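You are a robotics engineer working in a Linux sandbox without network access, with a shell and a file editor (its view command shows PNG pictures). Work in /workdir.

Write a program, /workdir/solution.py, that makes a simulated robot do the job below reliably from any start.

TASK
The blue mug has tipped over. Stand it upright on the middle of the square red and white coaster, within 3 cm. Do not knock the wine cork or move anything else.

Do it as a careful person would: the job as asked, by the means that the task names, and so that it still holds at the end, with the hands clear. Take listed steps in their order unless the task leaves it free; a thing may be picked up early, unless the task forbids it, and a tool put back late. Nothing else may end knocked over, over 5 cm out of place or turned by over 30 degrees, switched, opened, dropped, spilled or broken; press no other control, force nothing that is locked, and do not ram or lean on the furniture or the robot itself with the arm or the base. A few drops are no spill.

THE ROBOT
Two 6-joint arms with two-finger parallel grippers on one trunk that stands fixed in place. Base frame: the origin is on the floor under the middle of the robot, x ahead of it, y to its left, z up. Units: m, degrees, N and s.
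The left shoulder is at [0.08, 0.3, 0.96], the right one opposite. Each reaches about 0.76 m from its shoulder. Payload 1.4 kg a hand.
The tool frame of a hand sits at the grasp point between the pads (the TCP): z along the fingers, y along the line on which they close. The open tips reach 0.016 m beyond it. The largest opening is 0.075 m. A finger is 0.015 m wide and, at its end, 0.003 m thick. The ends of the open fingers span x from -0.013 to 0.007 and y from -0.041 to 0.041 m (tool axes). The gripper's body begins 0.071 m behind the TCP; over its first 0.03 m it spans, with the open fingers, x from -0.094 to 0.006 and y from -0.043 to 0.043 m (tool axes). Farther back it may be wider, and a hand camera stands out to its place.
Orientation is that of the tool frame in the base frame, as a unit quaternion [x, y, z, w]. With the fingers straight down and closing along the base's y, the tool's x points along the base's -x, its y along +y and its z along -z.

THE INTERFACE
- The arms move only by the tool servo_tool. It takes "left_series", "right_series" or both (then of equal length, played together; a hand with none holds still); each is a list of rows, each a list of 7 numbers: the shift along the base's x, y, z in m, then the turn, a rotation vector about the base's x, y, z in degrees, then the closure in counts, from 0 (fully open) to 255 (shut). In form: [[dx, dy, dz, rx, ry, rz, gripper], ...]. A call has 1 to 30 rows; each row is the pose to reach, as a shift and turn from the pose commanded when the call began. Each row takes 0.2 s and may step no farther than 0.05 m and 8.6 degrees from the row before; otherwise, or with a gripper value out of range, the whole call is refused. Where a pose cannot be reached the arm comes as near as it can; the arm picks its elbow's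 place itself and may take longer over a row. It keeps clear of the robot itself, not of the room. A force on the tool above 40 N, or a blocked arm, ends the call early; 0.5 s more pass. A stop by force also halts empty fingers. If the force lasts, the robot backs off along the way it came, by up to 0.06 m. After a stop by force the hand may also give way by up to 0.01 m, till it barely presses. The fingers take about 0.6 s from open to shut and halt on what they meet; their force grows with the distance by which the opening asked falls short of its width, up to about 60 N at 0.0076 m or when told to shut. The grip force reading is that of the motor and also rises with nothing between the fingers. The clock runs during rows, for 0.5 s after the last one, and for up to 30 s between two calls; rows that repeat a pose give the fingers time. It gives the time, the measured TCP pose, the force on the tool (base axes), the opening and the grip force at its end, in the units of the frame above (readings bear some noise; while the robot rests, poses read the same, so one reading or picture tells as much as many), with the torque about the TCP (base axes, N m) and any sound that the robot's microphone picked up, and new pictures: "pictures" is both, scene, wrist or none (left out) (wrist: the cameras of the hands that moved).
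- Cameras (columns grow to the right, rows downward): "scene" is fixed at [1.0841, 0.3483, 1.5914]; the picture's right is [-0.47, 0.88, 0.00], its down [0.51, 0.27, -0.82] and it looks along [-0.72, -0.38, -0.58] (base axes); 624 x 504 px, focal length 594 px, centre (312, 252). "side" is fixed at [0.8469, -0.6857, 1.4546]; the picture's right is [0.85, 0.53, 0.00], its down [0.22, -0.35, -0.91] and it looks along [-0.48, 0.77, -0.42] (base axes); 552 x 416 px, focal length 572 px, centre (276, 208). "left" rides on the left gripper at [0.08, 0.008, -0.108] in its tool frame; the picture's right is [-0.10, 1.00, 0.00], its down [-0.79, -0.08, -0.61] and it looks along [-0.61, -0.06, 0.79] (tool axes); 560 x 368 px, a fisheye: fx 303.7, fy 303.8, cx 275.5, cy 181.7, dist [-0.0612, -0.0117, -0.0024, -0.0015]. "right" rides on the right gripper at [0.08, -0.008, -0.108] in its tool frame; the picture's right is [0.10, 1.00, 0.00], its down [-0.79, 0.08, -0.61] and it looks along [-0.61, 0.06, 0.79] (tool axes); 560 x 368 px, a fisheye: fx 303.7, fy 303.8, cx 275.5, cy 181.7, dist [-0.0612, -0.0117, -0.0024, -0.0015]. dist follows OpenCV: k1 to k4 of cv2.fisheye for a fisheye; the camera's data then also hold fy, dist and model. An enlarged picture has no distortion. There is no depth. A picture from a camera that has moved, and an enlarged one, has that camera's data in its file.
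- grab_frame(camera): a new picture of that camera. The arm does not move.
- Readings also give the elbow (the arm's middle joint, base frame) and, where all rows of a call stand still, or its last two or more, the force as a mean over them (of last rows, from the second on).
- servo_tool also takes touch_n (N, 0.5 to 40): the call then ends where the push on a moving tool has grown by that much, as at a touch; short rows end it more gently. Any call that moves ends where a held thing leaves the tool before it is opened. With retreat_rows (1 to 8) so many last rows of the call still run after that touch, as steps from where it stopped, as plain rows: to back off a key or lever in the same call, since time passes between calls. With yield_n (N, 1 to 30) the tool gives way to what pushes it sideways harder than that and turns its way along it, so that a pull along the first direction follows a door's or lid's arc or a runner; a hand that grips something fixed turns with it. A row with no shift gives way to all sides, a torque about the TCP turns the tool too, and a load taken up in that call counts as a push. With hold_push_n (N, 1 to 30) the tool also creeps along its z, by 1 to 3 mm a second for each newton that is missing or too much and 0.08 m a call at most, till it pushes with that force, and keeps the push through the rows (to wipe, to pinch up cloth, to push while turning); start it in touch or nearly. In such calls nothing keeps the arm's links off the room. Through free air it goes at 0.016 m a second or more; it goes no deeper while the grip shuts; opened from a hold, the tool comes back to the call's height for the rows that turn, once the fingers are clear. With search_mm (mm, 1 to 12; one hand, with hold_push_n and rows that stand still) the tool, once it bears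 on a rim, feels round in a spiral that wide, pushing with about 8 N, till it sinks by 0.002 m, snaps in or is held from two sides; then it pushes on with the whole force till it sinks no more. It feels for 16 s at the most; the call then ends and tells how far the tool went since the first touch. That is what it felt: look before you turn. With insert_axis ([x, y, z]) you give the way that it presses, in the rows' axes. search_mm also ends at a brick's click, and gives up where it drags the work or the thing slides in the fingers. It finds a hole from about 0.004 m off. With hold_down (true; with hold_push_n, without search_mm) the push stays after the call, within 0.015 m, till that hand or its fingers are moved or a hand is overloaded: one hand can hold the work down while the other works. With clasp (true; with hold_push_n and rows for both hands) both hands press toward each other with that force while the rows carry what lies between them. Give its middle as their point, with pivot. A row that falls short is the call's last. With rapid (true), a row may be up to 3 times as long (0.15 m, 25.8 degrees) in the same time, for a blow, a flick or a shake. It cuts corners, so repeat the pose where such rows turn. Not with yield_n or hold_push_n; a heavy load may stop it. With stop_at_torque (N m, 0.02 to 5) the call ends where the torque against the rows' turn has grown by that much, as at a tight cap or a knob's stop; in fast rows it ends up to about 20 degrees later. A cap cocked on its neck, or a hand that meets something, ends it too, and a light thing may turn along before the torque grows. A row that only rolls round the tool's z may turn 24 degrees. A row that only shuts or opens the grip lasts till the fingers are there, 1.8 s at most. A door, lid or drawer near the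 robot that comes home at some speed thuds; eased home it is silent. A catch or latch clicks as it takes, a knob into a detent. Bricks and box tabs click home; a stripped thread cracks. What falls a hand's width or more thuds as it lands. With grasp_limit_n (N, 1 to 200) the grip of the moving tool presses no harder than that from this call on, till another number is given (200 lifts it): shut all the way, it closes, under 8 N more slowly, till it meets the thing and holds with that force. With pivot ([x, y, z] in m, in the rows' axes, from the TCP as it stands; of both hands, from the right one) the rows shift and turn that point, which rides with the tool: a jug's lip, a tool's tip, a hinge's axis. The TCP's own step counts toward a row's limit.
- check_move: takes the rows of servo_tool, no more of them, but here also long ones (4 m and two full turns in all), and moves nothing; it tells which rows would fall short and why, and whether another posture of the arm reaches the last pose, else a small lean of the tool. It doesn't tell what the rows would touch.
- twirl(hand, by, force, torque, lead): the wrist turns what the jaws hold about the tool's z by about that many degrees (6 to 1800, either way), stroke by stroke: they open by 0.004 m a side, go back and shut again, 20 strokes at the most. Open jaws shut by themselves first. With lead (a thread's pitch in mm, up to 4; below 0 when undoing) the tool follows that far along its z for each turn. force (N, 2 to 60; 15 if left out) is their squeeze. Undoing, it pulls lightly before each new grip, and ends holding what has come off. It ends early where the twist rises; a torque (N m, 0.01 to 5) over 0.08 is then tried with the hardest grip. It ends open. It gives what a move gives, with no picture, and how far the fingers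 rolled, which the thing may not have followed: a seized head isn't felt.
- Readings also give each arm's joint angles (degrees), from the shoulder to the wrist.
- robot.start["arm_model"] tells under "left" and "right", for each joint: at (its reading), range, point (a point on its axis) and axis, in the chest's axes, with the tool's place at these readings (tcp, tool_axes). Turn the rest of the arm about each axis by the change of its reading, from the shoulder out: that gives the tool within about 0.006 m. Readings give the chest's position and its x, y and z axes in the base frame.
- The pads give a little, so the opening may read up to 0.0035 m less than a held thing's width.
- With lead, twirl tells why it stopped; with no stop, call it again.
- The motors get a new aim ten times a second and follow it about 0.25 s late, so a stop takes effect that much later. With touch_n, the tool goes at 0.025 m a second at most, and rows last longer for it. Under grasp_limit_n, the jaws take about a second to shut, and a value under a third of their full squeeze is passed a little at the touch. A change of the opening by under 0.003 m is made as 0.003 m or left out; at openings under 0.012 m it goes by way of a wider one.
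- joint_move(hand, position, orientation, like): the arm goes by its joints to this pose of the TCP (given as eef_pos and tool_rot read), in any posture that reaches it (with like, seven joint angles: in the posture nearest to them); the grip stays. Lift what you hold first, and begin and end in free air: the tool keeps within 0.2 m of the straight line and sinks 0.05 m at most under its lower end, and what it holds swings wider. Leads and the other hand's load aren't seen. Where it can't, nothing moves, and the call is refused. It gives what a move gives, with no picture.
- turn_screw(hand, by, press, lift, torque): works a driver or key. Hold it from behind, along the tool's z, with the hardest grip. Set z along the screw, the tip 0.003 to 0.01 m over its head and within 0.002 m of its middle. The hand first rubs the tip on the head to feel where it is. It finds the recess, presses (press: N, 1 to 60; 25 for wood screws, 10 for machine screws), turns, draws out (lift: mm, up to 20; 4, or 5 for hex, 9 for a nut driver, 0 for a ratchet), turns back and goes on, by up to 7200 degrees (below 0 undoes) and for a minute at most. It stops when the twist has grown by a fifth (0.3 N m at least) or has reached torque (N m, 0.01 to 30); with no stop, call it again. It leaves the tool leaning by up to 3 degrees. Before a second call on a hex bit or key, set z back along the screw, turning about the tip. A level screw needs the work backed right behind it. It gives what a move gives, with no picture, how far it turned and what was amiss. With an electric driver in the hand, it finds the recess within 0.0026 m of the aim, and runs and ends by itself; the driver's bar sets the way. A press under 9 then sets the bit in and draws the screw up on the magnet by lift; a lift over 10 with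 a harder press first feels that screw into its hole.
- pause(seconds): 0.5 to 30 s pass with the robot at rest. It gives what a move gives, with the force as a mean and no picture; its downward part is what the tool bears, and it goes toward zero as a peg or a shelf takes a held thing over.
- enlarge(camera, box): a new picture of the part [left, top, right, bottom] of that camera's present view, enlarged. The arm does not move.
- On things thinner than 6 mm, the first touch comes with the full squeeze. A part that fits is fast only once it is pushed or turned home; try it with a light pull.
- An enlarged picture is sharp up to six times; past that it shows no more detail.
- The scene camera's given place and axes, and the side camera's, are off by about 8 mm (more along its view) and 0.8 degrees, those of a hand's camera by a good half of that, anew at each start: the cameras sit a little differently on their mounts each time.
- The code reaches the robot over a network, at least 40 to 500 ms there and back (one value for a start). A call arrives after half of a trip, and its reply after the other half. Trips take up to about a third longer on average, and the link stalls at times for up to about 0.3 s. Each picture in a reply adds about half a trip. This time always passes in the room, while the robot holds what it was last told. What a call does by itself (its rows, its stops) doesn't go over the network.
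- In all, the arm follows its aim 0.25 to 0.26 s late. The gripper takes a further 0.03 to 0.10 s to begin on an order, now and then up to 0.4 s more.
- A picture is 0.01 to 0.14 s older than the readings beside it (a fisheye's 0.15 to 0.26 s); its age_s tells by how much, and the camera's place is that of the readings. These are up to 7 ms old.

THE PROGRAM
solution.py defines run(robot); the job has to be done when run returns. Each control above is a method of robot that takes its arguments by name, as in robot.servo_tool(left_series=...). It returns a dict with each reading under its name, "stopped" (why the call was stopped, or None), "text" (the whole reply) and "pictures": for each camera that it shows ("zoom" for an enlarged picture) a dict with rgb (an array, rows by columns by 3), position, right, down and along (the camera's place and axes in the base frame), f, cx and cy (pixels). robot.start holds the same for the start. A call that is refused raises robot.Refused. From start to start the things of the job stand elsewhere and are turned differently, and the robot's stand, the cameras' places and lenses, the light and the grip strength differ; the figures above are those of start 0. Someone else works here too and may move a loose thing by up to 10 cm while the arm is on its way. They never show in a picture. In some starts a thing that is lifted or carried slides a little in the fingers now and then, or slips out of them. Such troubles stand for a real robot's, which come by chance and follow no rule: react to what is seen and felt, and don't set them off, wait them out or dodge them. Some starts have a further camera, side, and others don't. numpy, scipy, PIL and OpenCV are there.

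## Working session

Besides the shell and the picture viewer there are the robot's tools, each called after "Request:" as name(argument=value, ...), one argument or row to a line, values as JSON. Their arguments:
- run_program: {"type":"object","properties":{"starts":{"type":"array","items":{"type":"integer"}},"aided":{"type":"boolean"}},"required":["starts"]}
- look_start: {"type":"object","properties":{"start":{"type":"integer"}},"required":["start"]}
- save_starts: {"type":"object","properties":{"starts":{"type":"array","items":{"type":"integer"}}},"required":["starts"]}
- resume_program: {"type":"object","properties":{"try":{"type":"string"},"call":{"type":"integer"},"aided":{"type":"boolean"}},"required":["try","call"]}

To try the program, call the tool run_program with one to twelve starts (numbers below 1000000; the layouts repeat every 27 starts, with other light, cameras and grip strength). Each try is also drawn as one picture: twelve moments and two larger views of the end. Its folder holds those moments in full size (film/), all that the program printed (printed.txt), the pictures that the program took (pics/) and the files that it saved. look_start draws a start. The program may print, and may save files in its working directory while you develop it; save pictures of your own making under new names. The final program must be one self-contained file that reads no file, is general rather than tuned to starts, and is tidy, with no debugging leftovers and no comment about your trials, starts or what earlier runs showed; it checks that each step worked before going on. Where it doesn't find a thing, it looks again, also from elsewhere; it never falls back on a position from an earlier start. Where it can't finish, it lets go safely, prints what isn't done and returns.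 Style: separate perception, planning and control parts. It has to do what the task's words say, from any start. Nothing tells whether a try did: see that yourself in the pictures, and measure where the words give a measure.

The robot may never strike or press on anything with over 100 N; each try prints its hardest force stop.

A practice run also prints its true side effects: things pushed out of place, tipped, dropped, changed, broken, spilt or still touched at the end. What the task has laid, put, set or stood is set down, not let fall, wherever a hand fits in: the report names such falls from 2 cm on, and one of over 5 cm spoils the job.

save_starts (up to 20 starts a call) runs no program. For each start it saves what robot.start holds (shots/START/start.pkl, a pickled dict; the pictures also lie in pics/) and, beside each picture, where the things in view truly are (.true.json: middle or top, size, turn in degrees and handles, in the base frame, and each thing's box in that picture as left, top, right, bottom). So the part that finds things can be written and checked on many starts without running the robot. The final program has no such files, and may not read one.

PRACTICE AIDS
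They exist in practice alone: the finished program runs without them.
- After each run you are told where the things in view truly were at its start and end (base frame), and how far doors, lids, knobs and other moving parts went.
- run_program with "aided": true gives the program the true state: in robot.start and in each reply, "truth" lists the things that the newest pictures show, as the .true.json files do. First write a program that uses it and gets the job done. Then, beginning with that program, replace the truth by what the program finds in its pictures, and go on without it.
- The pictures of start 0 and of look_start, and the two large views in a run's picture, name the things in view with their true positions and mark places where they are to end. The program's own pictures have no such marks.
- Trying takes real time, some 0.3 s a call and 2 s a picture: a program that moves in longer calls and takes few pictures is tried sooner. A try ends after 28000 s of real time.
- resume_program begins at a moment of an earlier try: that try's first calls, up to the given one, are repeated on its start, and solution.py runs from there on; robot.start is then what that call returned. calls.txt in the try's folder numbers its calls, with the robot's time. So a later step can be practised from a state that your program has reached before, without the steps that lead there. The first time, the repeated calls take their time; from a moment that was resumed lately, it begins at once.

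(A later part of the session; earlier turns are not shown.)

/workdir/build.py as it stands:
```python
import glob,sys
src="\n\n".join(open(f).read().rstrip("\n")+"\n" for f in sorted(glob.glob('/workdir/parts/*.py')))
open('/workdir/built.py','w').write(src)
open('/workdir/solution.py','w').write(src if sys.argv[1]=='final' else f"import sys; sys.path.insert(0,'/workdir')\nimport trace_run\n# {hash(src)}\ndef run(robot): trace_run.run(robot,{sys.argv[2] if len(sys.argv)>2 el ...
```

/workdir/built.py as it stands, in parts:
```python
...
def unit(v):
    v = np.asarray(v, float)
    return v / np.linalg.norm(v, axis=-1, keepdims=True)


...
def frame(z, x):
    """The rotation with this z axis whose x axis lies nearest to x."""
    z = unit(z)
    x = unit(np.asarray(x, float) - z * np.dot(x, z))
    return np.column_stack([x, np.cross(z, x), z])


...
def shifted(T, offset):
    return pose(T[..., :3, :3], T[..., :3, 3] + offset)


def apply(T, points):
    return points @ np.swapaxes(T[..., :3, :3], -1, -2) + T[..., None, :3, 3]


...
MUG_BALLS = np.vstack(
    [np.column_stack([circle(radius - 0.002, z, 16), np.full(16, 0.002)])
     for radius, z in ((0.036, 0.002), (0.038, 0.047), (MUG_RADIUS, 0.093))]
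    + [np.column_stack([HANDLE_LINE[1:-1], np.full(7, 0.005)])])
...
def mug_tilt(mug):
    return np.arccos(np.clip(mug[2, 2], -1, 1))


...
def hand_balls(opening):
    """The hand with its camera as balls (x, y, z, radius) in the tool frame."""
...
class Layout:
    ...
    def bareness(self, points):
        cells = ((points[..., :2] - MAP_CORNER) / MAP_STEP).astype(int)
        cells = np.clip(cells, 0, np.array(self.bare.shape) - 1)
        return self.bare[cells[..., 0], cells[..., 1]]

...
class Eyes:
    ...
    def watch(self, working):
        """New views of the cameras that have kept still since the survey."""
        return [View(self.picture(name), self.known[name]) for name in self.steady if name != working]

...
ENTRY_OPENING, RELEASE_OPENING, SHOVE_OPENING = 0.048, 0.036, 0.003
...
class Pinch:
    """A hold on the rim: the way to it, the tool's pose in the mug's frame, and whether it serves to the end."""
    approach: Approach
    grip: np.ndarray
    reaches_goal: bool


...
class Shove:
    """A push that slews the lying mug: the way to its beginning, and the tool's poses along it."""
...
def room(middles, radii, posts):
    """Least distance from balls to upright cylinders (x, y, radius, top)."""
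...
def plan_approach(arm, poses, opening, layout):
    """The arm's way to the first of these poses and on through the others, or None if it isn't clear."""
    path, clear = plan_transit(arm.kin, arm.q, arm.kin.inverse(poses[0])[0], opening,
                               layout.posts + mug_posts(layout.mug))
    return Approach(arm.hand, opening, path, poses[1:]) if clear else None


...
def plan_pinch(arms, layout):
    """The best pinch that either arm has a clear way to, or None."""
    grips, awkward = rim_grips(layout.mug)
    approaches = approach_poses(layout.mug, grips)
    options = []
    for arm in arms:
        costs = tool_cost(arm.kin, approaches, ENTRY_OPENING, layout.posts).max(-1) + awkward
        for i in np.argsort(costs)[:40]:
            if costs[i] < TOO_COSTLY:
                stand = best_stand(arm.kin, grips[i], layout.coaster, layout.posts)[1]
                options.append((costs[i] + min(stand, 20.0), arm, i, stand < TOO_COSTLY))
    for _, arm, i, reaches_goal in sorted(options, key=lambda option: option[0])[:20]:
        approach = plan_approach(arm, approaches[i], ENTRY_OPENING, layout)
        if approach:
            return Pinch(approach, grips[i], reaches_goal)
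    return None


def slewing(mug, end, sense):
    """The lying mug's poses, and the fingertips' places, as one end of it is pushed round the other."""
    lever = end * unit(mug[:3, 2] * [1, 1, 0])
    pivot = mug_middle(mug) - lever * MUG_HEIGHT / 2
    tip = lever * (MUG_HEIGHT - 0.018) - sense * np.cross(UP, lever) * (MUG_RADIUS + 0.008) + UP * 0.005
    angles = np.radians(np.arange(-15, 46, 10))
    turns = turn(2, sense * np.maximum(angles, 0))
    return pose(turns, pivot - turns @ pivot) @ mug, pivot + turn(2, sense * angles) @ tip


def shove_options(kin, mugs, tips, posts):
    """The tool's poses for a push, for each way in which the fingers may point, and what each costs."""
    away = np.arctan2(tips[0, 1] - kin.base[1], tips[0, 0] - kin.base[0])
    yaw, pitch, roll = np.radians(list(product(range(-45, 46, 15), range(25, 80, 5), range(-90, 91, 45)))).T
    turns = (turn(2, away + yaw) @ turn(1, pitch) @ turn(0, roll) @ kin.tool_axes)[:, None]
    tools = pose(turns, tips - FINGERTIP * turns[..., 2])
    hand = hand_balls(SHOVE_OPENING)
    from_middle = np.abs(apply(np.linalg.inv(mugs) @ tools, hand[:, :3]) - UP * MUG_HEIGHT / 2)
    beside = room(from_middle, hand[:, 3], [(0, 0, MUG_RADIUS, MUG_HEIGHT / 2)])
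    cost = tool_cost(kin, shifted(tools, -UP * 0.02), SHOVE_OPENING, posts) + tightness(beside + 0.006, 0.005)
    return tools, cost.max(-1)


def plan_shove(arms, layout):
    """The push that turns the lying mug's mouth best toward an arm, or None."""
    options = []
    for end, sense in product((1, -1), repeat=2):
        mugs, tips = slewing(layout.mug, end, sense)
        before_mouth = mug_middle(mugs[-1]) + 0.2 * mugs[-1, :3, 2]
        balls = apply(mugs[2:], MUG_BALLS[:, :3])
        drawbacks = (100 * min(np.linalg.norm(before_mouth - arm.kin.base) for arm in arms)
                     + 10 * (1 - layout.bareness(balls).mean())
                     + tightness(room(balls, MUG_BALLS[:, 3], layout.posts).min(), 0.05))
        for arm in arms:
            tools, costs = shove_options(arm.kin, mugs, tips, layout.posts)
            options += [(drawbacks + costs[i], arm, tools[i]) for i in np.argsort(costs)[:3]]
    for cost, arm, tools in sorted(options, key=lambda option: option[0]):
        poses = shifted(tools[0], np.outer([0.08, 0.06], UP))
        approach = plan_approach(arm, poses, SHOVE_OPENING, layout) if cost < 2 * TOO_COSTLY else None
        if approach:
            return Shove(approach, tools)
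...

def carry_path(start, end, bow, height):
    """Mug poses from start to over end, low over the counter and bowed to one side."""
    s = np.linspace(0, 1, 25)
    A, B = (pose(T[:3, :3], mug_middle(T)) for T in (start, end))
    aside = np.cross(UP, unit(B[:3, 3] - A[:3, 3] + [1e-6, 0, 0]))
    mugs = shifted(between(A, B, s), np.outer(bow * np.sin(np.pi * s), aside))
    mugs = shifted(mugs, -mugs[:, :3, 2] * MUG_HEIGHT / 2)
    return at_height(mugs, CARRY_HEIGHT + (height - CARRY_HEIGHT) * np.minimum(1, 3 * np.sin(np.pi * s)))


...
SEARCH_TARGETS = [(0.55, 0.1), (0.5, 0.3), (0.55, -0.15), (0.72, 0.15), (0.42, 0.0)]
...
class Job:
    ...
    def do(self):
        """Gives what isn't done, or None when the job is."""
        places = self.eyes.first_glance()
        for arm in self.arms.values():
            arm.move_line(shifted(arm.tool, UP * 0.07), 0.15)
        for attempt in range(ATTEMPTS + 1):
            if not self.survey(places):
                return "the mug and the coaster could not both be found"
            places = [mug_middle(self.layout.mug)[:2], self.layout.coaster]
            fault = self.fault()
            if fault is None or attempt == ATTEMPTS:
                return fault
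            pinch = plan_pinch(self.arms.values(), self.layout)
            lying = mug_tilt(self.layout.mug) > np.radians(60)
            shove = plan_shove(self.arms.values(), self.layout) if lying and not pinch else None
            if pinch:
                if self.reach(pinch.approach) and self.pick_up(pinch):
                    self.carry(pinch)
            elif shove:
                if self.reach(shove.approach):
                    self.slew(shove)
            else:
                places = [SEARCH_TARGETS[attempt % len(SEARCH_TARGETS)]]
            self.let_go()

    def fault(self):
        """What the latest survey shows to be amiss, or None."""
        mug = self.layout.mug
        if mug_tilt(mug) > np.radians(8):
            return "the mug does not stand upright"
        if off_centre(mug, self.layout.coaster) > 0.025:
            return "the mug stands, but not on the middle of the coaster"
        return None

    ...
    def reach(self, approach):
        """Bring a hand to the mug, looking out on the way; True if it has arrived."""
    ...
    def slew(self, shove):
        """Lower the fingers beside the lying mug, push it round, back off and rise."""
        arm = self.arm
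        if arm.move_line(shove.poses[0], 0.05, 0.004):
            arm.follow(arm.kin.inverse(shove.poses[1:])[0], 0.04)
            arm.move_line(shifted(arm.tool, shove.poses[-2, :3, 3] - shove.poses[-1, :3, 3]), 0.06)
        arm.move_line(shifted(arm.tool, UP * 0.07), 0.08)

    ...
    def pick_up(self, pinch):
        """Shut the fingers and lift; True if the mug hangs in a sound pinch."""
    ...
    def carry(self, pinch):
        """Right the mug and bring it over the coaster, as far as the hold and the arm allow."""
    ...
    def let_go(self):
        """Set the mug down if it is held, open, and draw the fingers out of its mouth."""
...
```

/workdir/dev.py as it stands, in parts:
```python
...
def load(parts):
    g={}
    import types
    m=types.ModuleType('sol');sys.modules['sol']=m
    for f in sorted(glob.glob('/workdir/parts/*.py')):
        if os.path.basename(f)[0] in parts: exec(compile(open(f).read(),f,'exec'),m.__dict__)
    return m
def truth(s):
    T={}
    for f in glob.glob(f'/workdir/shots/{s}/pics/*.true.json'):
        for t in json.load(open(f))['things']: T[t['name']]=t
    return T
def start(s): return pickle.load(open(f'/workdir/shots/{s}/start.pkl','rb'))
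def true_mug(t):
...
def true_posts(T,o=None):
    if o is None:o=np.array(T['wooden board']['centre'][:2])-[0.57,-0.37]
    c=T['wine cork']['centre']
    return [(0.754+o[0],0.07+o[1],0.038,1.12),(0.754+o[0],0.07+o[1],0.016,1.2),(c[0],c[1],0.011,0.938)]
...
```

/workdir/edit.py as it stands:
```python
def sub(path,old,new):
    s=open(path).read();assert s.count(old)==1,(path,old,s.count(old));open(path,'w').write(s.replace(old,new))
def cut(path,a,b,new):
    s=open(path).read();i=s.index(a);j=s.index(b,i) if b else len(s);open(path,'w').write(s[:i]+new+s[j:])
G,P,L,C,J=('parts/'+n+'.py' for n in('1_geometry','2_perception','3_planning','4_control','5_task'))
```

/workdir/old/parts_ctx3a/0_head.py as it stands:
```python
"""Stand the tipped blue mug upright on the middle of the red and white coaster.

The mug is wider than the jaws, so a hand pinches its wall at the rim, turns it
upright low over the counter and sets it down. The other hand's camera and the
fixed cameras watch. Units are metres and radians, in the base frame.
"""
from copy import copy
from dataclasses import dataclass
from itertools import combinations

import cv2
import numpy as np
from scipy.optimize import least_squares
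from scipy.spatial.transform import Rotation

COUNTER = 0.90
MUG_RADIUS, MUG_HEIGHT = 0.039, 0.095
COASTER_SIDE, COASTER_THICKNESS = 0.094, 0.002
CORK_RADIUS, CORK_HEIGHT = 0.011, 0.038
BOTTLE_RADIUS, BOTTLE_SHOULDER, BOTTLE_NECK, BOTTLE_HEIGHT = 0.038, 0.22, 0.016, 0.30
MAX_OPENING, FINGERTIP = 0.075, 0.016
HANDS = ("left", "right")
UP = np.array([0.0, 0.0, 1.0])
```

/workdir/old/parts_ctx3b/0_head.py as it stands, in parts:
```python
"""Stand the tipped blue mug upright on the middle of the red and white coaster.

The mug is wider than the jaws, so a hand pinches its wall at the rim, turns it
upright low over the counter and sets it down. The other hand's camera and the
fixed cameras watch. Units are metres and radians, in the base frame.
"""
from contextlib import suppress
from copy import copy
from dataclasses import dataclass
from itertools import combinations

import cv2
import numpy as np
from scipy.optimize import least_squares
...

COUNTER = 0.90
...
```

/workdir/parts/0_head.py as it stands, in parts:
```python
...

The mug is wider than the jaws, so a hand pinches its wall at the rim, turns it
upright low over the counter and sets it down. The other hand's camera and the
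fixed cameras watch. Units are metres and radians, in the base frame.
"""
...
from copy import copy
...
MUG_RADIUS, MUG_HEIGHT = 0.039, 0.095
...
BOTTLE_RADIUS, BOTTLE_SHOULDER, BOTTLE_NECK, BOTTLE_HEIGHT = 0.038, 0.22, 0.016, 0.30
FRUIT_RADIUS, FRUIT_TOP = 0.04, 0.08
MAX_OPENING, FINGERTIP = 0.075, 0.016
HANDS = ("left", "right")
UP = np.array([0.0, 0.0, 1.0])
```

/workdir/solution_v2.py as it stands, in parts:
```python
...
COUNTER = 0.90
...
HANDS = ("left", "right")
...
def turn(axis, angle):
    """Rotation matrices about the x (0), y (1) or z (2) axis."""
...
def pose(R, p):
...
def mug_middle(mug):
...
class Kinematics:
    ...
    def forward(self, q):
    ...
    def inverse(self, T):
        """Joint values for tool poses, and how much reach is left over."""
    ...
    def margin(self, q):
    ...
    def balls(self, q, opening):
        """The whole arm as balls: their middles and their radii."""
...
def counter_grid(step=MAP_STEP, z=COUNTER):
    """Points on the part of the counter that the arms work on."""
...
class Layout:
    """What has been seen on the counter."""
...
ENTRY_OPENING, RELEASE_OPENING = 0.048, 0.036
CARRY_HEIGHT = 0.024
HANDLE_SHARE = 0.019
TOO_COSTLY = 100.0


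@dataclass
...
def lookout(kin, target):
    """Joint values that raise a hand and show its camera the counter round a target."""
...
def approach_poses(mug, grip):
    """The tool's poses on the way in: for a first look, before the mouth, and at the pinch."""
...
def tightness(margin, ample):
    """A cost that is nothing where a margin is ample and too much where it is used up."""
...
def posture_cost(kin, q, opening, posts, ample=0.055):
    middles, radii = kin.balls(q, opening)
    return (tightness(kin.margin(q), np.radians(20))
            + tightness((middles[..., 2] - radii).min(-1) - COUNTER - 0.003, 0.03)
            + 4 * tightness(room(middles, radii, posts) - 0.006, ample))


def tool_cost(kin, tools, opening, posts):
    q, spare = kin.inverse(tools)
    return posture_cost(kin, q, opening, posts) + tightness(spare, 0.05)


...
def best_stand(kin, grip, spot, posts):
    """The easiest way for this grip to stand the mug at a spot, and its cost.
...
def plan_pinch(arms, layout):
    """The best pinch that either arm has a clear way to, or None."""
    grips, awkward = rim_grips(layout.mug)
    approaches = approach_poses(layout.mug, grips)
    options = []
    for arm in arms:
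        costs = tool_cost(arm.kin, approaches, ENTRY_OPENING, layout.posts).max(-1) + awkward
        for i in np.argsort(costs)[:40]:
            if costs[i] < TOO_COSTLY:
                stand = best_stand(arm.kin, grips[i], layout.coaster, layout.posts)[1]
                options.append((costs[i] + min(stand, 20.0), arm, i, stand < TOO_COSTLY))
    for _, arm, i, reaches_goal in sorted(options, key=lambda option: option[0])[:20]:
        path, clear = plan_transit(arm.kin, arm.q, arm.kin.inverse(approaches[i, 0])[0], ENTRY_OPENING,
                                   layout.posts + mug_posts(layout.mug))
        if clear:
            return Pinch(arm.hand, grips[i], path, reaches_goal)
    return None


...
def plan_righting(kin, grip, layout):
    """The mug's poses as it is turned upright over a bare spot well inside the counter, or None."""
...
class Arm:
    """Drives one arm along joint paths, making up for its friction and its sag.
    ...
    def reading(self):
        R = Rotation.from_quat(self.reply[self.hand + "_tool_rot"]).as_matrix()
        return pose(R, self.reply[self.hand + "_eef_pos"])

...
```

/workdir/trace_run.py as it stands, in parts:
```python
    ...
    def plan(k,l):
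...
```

```bash
cd /workdir && python3 - <<'E'
from edit import *
sub(L,'''    middles, radii = kin.balls(q, opening)
    return (tightness(kin.margin(q), np.radians(20))
            + tightness((middles[..., 2] - radii).min(-1) - COUNTER - 0.003, 0.03)
''','''    """How tight a posture is. The arm's thick parts also keep above low things such as the board."""
    middles, radii = kin.balls(q, opening)
    floor = COUNTER + np.where(radii > 0.03, 0.025, 0.003)
    return (tightness(kin.margin(q), np.radians(20))
            + tightness((middles[..., 2] - radii - floor).min(-1), 0.03)
''')
sub(L,'''def tool_cost(kin, tools, opening, posts):
    q, spare = kin.inverse(tools)
    return posture_cost(kin, q, opening, posts) + tightness(spare, 0.05)
''','''def tool_cost(kin, tools, opening, posts, reserve=0.0):
    q, spare = kin.inverse(tools)
    return posture_cost(kin, q, opening, posts) + tightness(spare - reserve, 0.05 - reserve)
''')
sub(L,'tool_cost(arm.kin, approaches, ENTRY_OPENING, layout.posts).max(-1) + awkward','tool_cost(arm.kin, approaches, ENTRY_OPENING, layout.posts, REACH_RESERVE).max(-1) + awkward')
sub(L,'''                stand = best_stand(arm.kin, grips[i], layout.coaster, layout.posts)[1]
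                options.append((costs[i] + min(stand, 20.0), arm, i, stand < TOO_COSTLY))
''','''                stand, drooped = (best_stand(arm.kin, grip, layout.coaster, layout.posts)[1]
                                  for grip in (grips[i], grips[i] @ DROOP))
                options.append((costs[i] + min(stand, 20.0) + min(drooped, 4.0) / 2, arm, i, stand < TOO_COSTLY))
''')
sub(L,'HANDLE_SHARE = 0.019\n','HANDLE_SHARE = 0.019\nREACH_RESERVE = 0.012\nDROOP = pose(turn(1, np.radians(10)), np.zeros(3))\n')
E
cat > t_x.py <<'E'
from dev import *
import dev,types,time
from multiprocessing import Pool
S=load('01234')
O=types.ModuleType('old');sys.modules['old']=O;exec(open('solution_v2.py').read(),O.__dict__)
def job(s):
    class Rb:start=start(s)
    T=truth(s);M=true_mug(T['mug']);tp=true_posts(T);c=np.array(T['coaster']['centre'][:2]);out=[]
    for X in(O,S):
        arms=[X.Arm(Rb,h) for h in X.HANDS]
        for a in arms:
            q=X.lookout(a.kin,(X.mug_middle(M)[:2]+c)/2);F=a.kin.forward(q);a.reply=dict(a.reply,**{a.hand+'_eef_pos':F[:3,3],a.hand+'_tool_rot':X.Rotation.from_matrix(F[:3,:3]).as_quat()})
        L=X.Layout(M,c,[tp[2]],tp[:2],[(*T['lemon']['centre'][:2],.04,.98)],X.cv2.blur(np.float32(X.counter_grid()[...,0]>T['wooden board']['centre'][0]-0.18),(25,25)))
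        t=time.time();p=X.plan_pinch(arms,L);t=time.time()-t;h=p.hand if X is O else p.approach.hand;k=arms[X.HANDS.index(h)].kin
        q,sp=k.inverse(X.approach_poses(M,p.grip));b,r=k.balls(q,.048)
        w=X.plan_righting(k,p.grip,L);b2,r2=k.balls(k.inverse(w@p.grip)[0],.008)
        out.append('%s lean %2.0f ang %4.0f side %2d spare %3.0f thick %3.0f/%3.0f stand %5.1f/%6.1f spot %s %.1fs'%(h[0],np.degrees(np.arccos(-p.grip[2,2])),np.degrees(np.arctan2(p.grip[1,1],p.grip[0,1])),np.sign(p.grip[:2,1]@p.grip[:2,3]),sp.min()*1e3,((b[...,2]-r)[:,r>.03].min()-.9)*1e3,((b2[...,2]-r2)[:,r2>.03].min()-.9)*1e3,X.best_stand(k,p.grip,c,L.posts)[1],X.best_stand(k,p.grip@S.DROOP,c,L.posts)[1],(w[-1,:2,3]*1e3).round().astype(int),t))
    return s,out[0],'|','same' if out[0][:22]==out[1][:22] and out[0][-15:-5]==out[1][-15:-5] else out[1]
with Pool(2) as p:
    for r in p.map(job,range(27)):print(*r)
E
python3 t_x.py
```

```text
0 l lean 35 ang   64 side -1 spare  64 thick  33/ 56 stand   0.0/   0.0 spot [514  41] 0.4s | l lean 45 ang   79 side -1 spare  67 thick  51/ 74 stand   0.0/   0.0 spot [534  62] 0.4s
1 l lean 35 ang   64 side -1 spare  79 thick  33/ 56 stand   0.0/   0.1 spot [514  61] 0.4s | l lean 45 ang   79 side -1 spare  83 thick  51/ 74 stand   0.0/   0.0 spot [534  62] 0.4s
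2 l lean 35 ang   64 side -1 spare  79 thick  33/ 56 stand   0.0/   0.0 spot [534 198] 0.4s | l lean 45 ang   79 side -1 spare  83 thick  51/ 74 stand   0.0/   0.0 spot [534 161] 0.4s
3 l lean 35 ang   64 side -1 spare  63 thick  33/ 56 stand   0.0/   0.0 spot [534 198] 0.4s | l lean 45 ang   79 side -1 spare  67 thick  51/ 74 stand   0.0/   0.0 spot [534 121] 0.4s
4 l lean 50 ang   79 side -1 spare 119 thick  53/ 76 stand   0.0/   0.0 spot [514 -17] 0.4s | same
5 l lean 35 ang   64 side -1 spare 110 thick  33/ 56 stand   0.0/   0.0 spot [494  60] 0.4s | l lean 45 ang   79 side -1 spare 112 thick  51/ 74 stand   0.0/   0.0 spot [494  42] 0.4s
6 l lean 50 ang   64 side -1 spare  45 thick  32/ 55 stand   0.0/   0.0 spot [574   1] 0.4s | l lean 55 ang   79 side -1 spare  34 thick  55/ 71 stand   0.0/   0.0 spot [574   2] 0.4s
7 l lean 35 ang   64 side -1 spare  63 thick  33/ 56 stand   0.0/   0.3 spot [534 139] 0.4s | l lean 45 ang   79 side -1 spare  66 thick  51/ 74 stand   0.0/   0.1 spot [534 141] 0.4s
8 l lean 35 ang   64 side -1 spare  64 thick  33/ 56 stand   0.0/   0.0 spot [514  81] 0.4s | l lean 45 ang   79 side -1 spare  67 thick  51/ 74 stand   0.0/   0.0 spot [534  81] 0.4s
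9 l lean 35 ang   64 side -1 spare  79 thick  33/ 56 stand   0.0/   0.3 spot [534 218] 0.4s | l lean 45 ang   79 side -1 spare  83 thick  51/ 74 stand   0.0/   0.0 spot [554 180] 0.4s
10 l lean 45 ang   64 side -1 spare 106 thick  32/ 55 stand   0.0/ 428.8 spot [474 -78] 0.4s | l lean 50 ang   79 side -1 spare  96 thick  53/ 76 stand   0.0/   0.3 spot [495 -97] 0.4s
11 l lean 45 ang   63 side -1 spare 129 thick  37/ 59 stand   0.0/ 423.2 spot [474 -78] 0.4s | l lean 50 ang   78 side -1 spare 119 thick  56/ 78 stand   0.0/   0.3 spot [495 -97] 0.4s
12 l lean 40 ang   64 side -1 spare  41 thick  33/ 56 stand   0.0/   0.1 spot [554 159] 0.4s | l lean 50 ang   79 side -1 spare  44 thick  53/ 76 stand   0.0/   0.0 spot [574 141] 0.4s
13 l lean 50 ang   79 side -1 spare  74 thick  53/ 76 stand   0.1/ 555.7 spot [534   2] 0.4s | l lean 55 ang   79 side -1 spare  79 thick  55/ 77 stand   0.0/   0.7 spot [554 -18] 0.4s
14 l lean 45 ang   79 side -1 spare 112 thick  51/ 74 stand   0.0/   0.0 spot [494 -17] 0.4s | same
15 l lean 40 ang   64 side -1 spare  73 thick  33/ 55 stand   0.0/   0.0 spot [534  22] 0.4s | l lean 45 ang   79 side -1 spare  67 thick  51/ 74 stand   0.0/   0.0 spot [534  22] 0.4s
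16 l lean 35 ang   64 side -1 spare  64 thick  33/ 56 stand   0.0/   0.0 spot [534 218] 0.4s | l lean 45 ang   79 side -1 spare  67 thick  51/ 74 stand   0.0/   0.0 spot [534 141] 0.4s
17 l lean 40 ang   79 side -1 spare  58 thick  50/ 72 stand   0.0/   0.0 spot [554 141] 0.4s | same
18 l lean 35 ang   64 side -1 spare  79 thick  33/ 56 stand   0.0/   3.2 spot [494  42] 0.4s | l lean 45 ang   79 side -1 spare  83 thick  51/ 74 stand   0.0/   0.0 spot [534  22] 0.5s
19 l lean 30 ang   64 side -1 spare  34 thick  33/ 56 stand   0.0/   0.3 spot [534 218] 0.4s | l lean 45 ang   79 side -1 spare  46 thick  51/ 74 stand   0.0/   0.0 spot [514  22] 0.4s
20 l lean 45 ang   64 side -1 spare  62 thick  32/ 55 stand   0.0/ 454.2 spot [514 -58] 0.4s | l lean 55 ang   79 side -1 spare  57 thick  55/ 77 stand   0.0/   0.0 spot [534 -57] 0.4s
21 l lean 35 ang   64 side -1 spare  44 thick  33/ 56 stand   0.0/   0.3 spot [534 179] 0.4s | l lean 45 ang   79 side -1 spare  46 thick  51/ 74 stand   0.0/   0.0 spot [514   2] 0.4s
22 l lean 45 ang   79 side -1 spare  83 thick  51/ 74 stand   0.0/   0.0 spot [534  62] 0.4s | same
23 l lean 55 ang   64 side -1 spare  51 thick  32/ 55 stand   0.0/   0.0 spot [574   0] 0.4s | l lean 55 ang   79 side -1 spare  34 thick  55/ 71 stand   0.0/   0.0 spot [554   2] 0.4s
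24 l lean 35 ang   64 side -1 spare  44 thick  33/ 56 stand   0.0/   0.5 spot [494  42] 0.4s | l lean 45 ang   79 side -1 spare  46 thick  51/ 74 stand   0.0/   0.0 spot [514  42] 0.4s
25 l lean 30 ang   64 side -1 spare  53 thick  34/ 56 stand   0.0/   0.7 spot [515 196] 0.4s | l lean 45 ang   79 side -1 spare  67 thick  51/ 74 stand   0.0/   0.0 spot [514  22] 0.4s
26 l lean 35 ang   64 side -1 spare  64 thick  33/ 56 stand   0.0/   0.0 spot [534 139] 0.3s | l lean 45 ang   79 side -1 spare  67 thick  51/ 74 stand   0.0/   0.0 spot [534 101] 0.4s
```

```bash
cd /workdir && python3 - <<'E'
from edit import *
sub(L,'''    floor = COUNTER + np.where(radii > 0.03, 0.025, 0.003)
    return (tightness(kin.margin(q), np.radians(20))
            + tightness((middles[..., 2] - radii - floor).min(-1), 0.03)
''','''    heights = middles[..., 2] - radii - COUNTER
    return (tightness(kin.margin(q), np.radians(20))
            + tightness(heights.min(-1) - 0.003, 0.03)
            + tightness(heights[..., radii > 0.03].min(-1) - BOARD_THICKNESS, 0.01)
''')
sub('parts/0_head.py','FRUIT_RADIUS, FRUIT_TOP = 0.04, 0.08\n','FRUIT_RADIUS, FRUIT_TOP, BOARD_THICKNESS = 0.04, 0.08, 0.022\n')
E
python3 t_x.py
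```

```text
0 l lean 35 ang   64 side -1 spare  64 thick  33/ 56 stand   0.0/   0.0 spot [514  41] 0.4s | same
1 l lean 35 ang   64 side -1 spare  79 thick  33/ 56 stand   0.0/   0.1 spot [514  61] 0.4s | l lean 40 ang   64 side -1 spare  89 thick  33/ 56 stand   0.0/   0.0 spot [534  60] 0.4s
2 l lean 35 ang   64 side -1 spare  79 thick  33/ 56 stand   0.0/   0.0 spot [534 198] 0.4s | same
3 l lean 35 ang   64 side -1 spare  63 thick  33/ 56 stand   0.0/   0.0 spot [534 198] 0.4s | same
4 l lean 50 ang   79 side -1 spare 119 thick  53/ 76 stand   0.0/   0.0 spot [514 -17] 0.4s | same
5 l lean 35 ang   64 side -1 spare 110 thick  33/ 56 stand   0.0/   0.0 spot [494  60] 0.4s | same
6 l lean 50 ang   64 side -1 spare  45 thick  32/ 55 stand   0.0/   0.0 spot [574   1] 0.4s | same
7 l lean 35 ang   64 side -1 spare  63 thick  33/ 56 stand   0.0/   0.3 spot [534 139] 0.4s | l lean 40 ang   64 side -1 spare  73 thick  33/ 56 stand   0.0/   0.1 spot [534 139] 0.4s
8 l lean 35 ang   64 side -1 spare  64 thick  33/ 56 stand   0.0/   0.0 spot [514  81] 0.4s | same
9 l lean 35 ang   64 side -1 spare  79 thick  33/ 56 stand   0.0/   0.3 spot [534 218] 0.4s | l lean 40 ang   64 side -1 spare  89 thick  33/ 56 stand   0.0/   0.0 spot [554 218] 0.5s
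10 l lean 45 ang   64 side -1 spare 106 thick  32/ 55 stand   0.0/ 428.8 spot [474 -78] 0.4s | l lean 50 ang   64 side -1 spare 112 thick  32/ 55 stand   0.0/   0.3 spot [494 -98] 0.5s
11 l lean 45 ang   63 side -1 spare 129 thick  37/ 59 stand   0.0/ 423.2 spot [474 -78] 0.4s | l lean 50 ang   63 side -1 spare 137 thick  37/ 59 stand   0.0/   0.3 spot [494 -98] 0.4s
12 l lean 40 ang   64 side -1 spare  41 thick  33/ 56 stand   0.0/   0.1 spot [554 159] 0.4s | same
13 l lean 50 ang   79 side -1 spare  74 thick  53/ 76 stand   0.1/ 555.7 spot [534   2] 0.4s | l lean 55 ang   79 side -1 spare  79 thick  55/ 77 stand   0.0/   0.7 spot [554 -18] 0.4s
14 l lean 45 ang   79 side -1 spare 112 thick  51/ 74 stand   0.0/   0.0 spot [494 -17] 0.4s | same
15 l lean 40 ang   64 side -1 spare  73 thick  33/ 55 stand   0.0/   0.0 spot [534  22] 0.4s | same
16 l lean 35 ang   64 side -1 spare  64 thick  33/ 56 stand   0.0/   0.0 spot [534 218] 0.4s | same
17 l lean 40 ang   79 side -1 spare  58 thick  50/ 72 stand   0.0/   0.0 spot [554 141] 0.4s | same
18 l lean 35 ang   64 side -1 spare  79 thick  33/ 56 stand   0.0/   3.2 spot [494  42] 0.4s | l lean 40 ang   64 side -1 spare  89 thick  33/ 56 stand   0.0/   0.2 spot [514  22] 0.4s
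19 l lean 30 ang   64 side -1 spare  34 thick  33/ 56 stand   0.0/   0.3 spot [534 218] 0.4s | l lean 35 ang   64 side -1 spare  44 thick  33/ 56 stand   0.0/   0.0 spot [534 159] 0.4s
20 l lean 45 ang   64 side -1 spare  62 thick  32/ 55 stand   0.0/ 454.2 spot [514 -58] 0.4s | l lean 55 ang   64 side -1 spare  74 thick  32/ 55 stand   0.0/   0.0 spot [534 -59] 0.4s
21 l lean 35 ang   64 side -1 spare  44 thick  33/ 56 stand   0.0/   0.3 spot [534 179] 0.4s | l lean 40 ang   64 side -1 spare  53 thick  33/ 55 stand   0.0/   0.0 spot [514   2] 0.4s
22 l lean 45 ang   79 side -1 spare  83 thick  51/ 74 stand   0.0/   0.0 spot [534  62] 0.4s | same
23 l lean 55 ang   64 side -1 spare  51 thick  32/ 55 stand   0.0/   0.0 spot [574   0] 0.4s | same
24 l lean 35 ang   64 side -1 spare  44 thick  33/ 56 stand   0.0/   0.5 spot [494  42] 0.4s | l lean 40 ang   64 side -1 spare  53 thick  33/ 55 stand   0.0/   0.1 spot [514  40] 0.4s
25 l lean 30 ang   64 side -1 spare  53 thick  34/ 56 stand   0.0/   0.7 spot [515 196] 0.4s | l lean 45 ang   79 side -1 spare  67 thick  51/ 74 stand   0.0/   0.0 spot [514  22] 0.4s
26 l lean 35 ang   64 side -1 spare  64 thick  33/ 56 stand   0.0/   0.0 spot [534 139] 0.4s | same
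```

```bash
cd /workdir && python3 - <<'E'
from edit import *
cut(L,'def slewing(','def carry_path(','''def slewing(mug, end, sense):
    """The lying mug's poses, and the fingertips' places, as one end of it is pushed round the other."""
    lever = end * unit(mug[:3, 2] * [1, 1, 0])
    pivot = mug_middle(mug) - lever * MUG_HEIGHT / 2
    tip = lever * (MUG_HEIGHT - 0.018) - sense * np.cross(UP, lever) * (MUG_RADIUS + 0.008) + UP * 0.005
    angles = np.radians(np.arange(-15, 46, 10))
    turns = turn(2, sense * np.maximum(angles, 0))
    return pose(turns, pivot - turns @ pivot) @ mug, pivot + turn(2, sense * angles) @ tip


def slewing_cost(arms, mugs, layout):
    """What speaks against a slewing: a mouth that is still turned away, a tight or an unknown way."""
    before_mouth = mug_middle(mugs) + 0.2 * mugs[:, :3, 2]
    remote = np.min([np.linalg.norm(before_mouth - arm.kin.base, axis=1) for arm in arms], axis=0)
    balls = apply(mugs[-3:], MUG_BALLS[:, :3])
    return (100 * (remote[-1] - remote[0]) + 10 * (1 - layout.bareness(balls).mean())
            + 4 * tightness(room(balls, MUG_BALLS[:, 3], layout.posts).min() - 0.01, 0.05)
            + 4 * tightness(balls[..., 0].min() - layout.front, 0.05))


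def shove_options(kin, mugs, tips, posts):
    """The tool's poses along a push for each way in which the fingers may point, and what each costs."""
    away = np.arctan2(tips[0, 1] - kin.base[1], tips[0, 0] - kin.base[0])
    yaw, pitch, roll = np.radians(list(product(range(-45, 46, 15), range(25, 80, 5), range(-90, 91, 45)))).T
    turns = (turn(2, away + yaw) @ turn(1, pitch) @ turn(0, roll) @ kin.tool_axes)[:, None]
    tools = pose(turns, tips - FINGERTIP * turns[..., 2])
    hand = hand_balls(SHOVE_OPENING)
    from_middle = np.abs(apply(np.linalg.inv(mugs) @ tools, hand[:, :3]) - UP * MUG_HEIGHT / 2)
    rubbing = tightness(room(from_middle, hand[:, 3], [(0, 0, MUG_RADIUS, MUG_HEIGHT / 2)]) + 0.006, 0.005)
    over_board = shifted(tools, -UP * BOARD_THICKNESS)
    return tools, (tool_cost(kin, over_board, SHOVE_OPENING, posts, REACH_RESERVE) + rubbing).max(-1)


def plan_shove(arms, layout):
    """The push that best turns a lying mug's mouth toward an arm, or None."""
    if mug_tilt(layout.mug) < np.radians(60) or mug_tilt(layout.mug) > np.radians(120):
        return None
    options = []
    for arm, end, sense in product(arms, (1, -1), (1, -1)):
        mugs, tips = slewing(layout.mug, end, sense)
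        tools, costs = shove_options(arm.kin, mugs, tips, layout.posts)
        costs += slewing_cost(arms, mugs, layout)
        options += [(costs[i], arm, tools[i]) for i in np.argsort(costs)[:3] if costs[i] < TOO_COSTLY / 2]
    for _, arm, tools in sorted(options, key=lambda option: option[0]):
        approach = plan_approach(arm, shifted(tools[0], np.outer([0.08, 0.06], UP)), SHOVE_OPENING, layout)
        if approach:
            return Shove(approach, tools)
    return None


''')
sub(L,"    if mug_tilt(layout.mug) < np.radians(60) or mug_tilt(layout.mug) > np.radians(120):\n","    if abs(layout.mug[2, 2]) > 0.5:\n")
sub(L,'''    """A hold on the rim: the way to it, the tool's pose in the mug's frame, and whether it serves to the end."""''','''    """A hold on the rim: the way to it, the tool's pose in the mug's frame, and if it serves to the end."""''')
sub(L,'''        costs = tool_cost(arm.kin, approaches, ENTRY_OPENING, layout.posts, REACH_RESERVE).max(-1) + awkward
''','''        costs = awkward + tool_cost(arm.kin, approaches, ENTRY_OPENING, layout.posts, REACH_RESERVE).max(-1)
''')
sub(L,'''                options.append((costs[i] + min(stand, 20.0) + min(drooped, 4.0) / 2, arm, i, stand < TOO_COSTLY))
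''','''                cost = costs[i] + min(stand, 20.0) + min(drooped, 4.0) / 2
                options.append((cost, arm, i, stand < TOO_COSTLY))
''')
sub(L,'''    """The best pinch that either arm has a clear way to, or None."""''','''    """The best pinch that either arm has a clear way to, or None. It allows for the held mug's droop."""''')
cut(J,'''            pinch = plan_pinch(self.arms.values(), self.layout)''','    def fault(','''            if not self.handle_mug():
                places = [SEARCH_TARGETS[attempt % len(SEARCH_TARGETS)]]

    def handle_mug(self):
        """Take the mug as far as one hold allows, or turn it so that it can be held; False with no plan."""
        arms = list(self.arms.values())
        if pinch := plan_pinch(arms, self.layout):
            if self.reach(pinch.approach) and self.pick_up(pinch):
                self.carry(pinch)
        elif shove := plan_shove(arms, self.layout):
            if self.reach(shove.approach):
                self.slew(shove)
        else:
            return False
        self.let_go()
        return True

''')
sub('parts/0_head.py','''upright low over the counter and sets it down. The other hand's camera and the
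fixed cameras watch. Units are metres and radians, in the base frame.''','''upright low over the counter and sets it down. A mug whose mouth faces away is
first pushed round. The other hand's camera and the fixed cameras watch. Units
are metres and radians, in the base frame.''')
E
awk 'length>110{print FILENAME": "FNR": "length}' parts/*.py; python3 t_y.py 2>&1 | grep -E '^(  ->|[0-9])'; python3 build.py trace "drop=(1,2,7)"
```

```text
66 [ 0.7381 -0.0806  0.9381] [ 0.973  -0.2305  0.0087] [ 0.2108  0.8733 -0.4393] [[0.6, 0.308, 0.011, 0.938], [0.812, 0.124, 0.038, 1.12], [0.812, 0.124, 0.016, 1.2], [0.612, -0.264, 0.04, 0.98], [0.62, -0.396, 0.04, 0.98]]
  -> ('right', array([ 0.6954, -0.1369,  0.9511]), array([ 0.6906, -0.0469,  0.9511]))
67 [ 0.6439 -0.1304  0.9378] [ 0.7604 -0.6494  0.0078] [ 0.5852  0.6799 -0.442 ] [[0.6, 0.276, 0.011, 0.938], [0.752, 0.068, 0.038, 1.12], [0.752, 0.068, 0.016, 1.2], [0.552, -0.296, 0.04, 0.98]]
  -> ('right', array([ 0.5781, -0.1702,  0.9531]), array([ 0.6149, -0.0879,  0.9531]))
73 [ 0.6796 -0.153   0.938 ] [ 0.7184 -0.6955  0.011 ] [ 0.6247  0.6382 -0.45  ] [[0.444, 0.196, 0.011, 0.938], [0.76, 0.016, 0.038, 1.12], [0.76, 0.016, 0.016, 1.2], [0.56, -0.36, 0.04, 0.98]]
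  -> ('right', array([ 0.6116, -0.192 ,  0.9533]), array([ 0.6534, -0.1121,  0.9533]))
```

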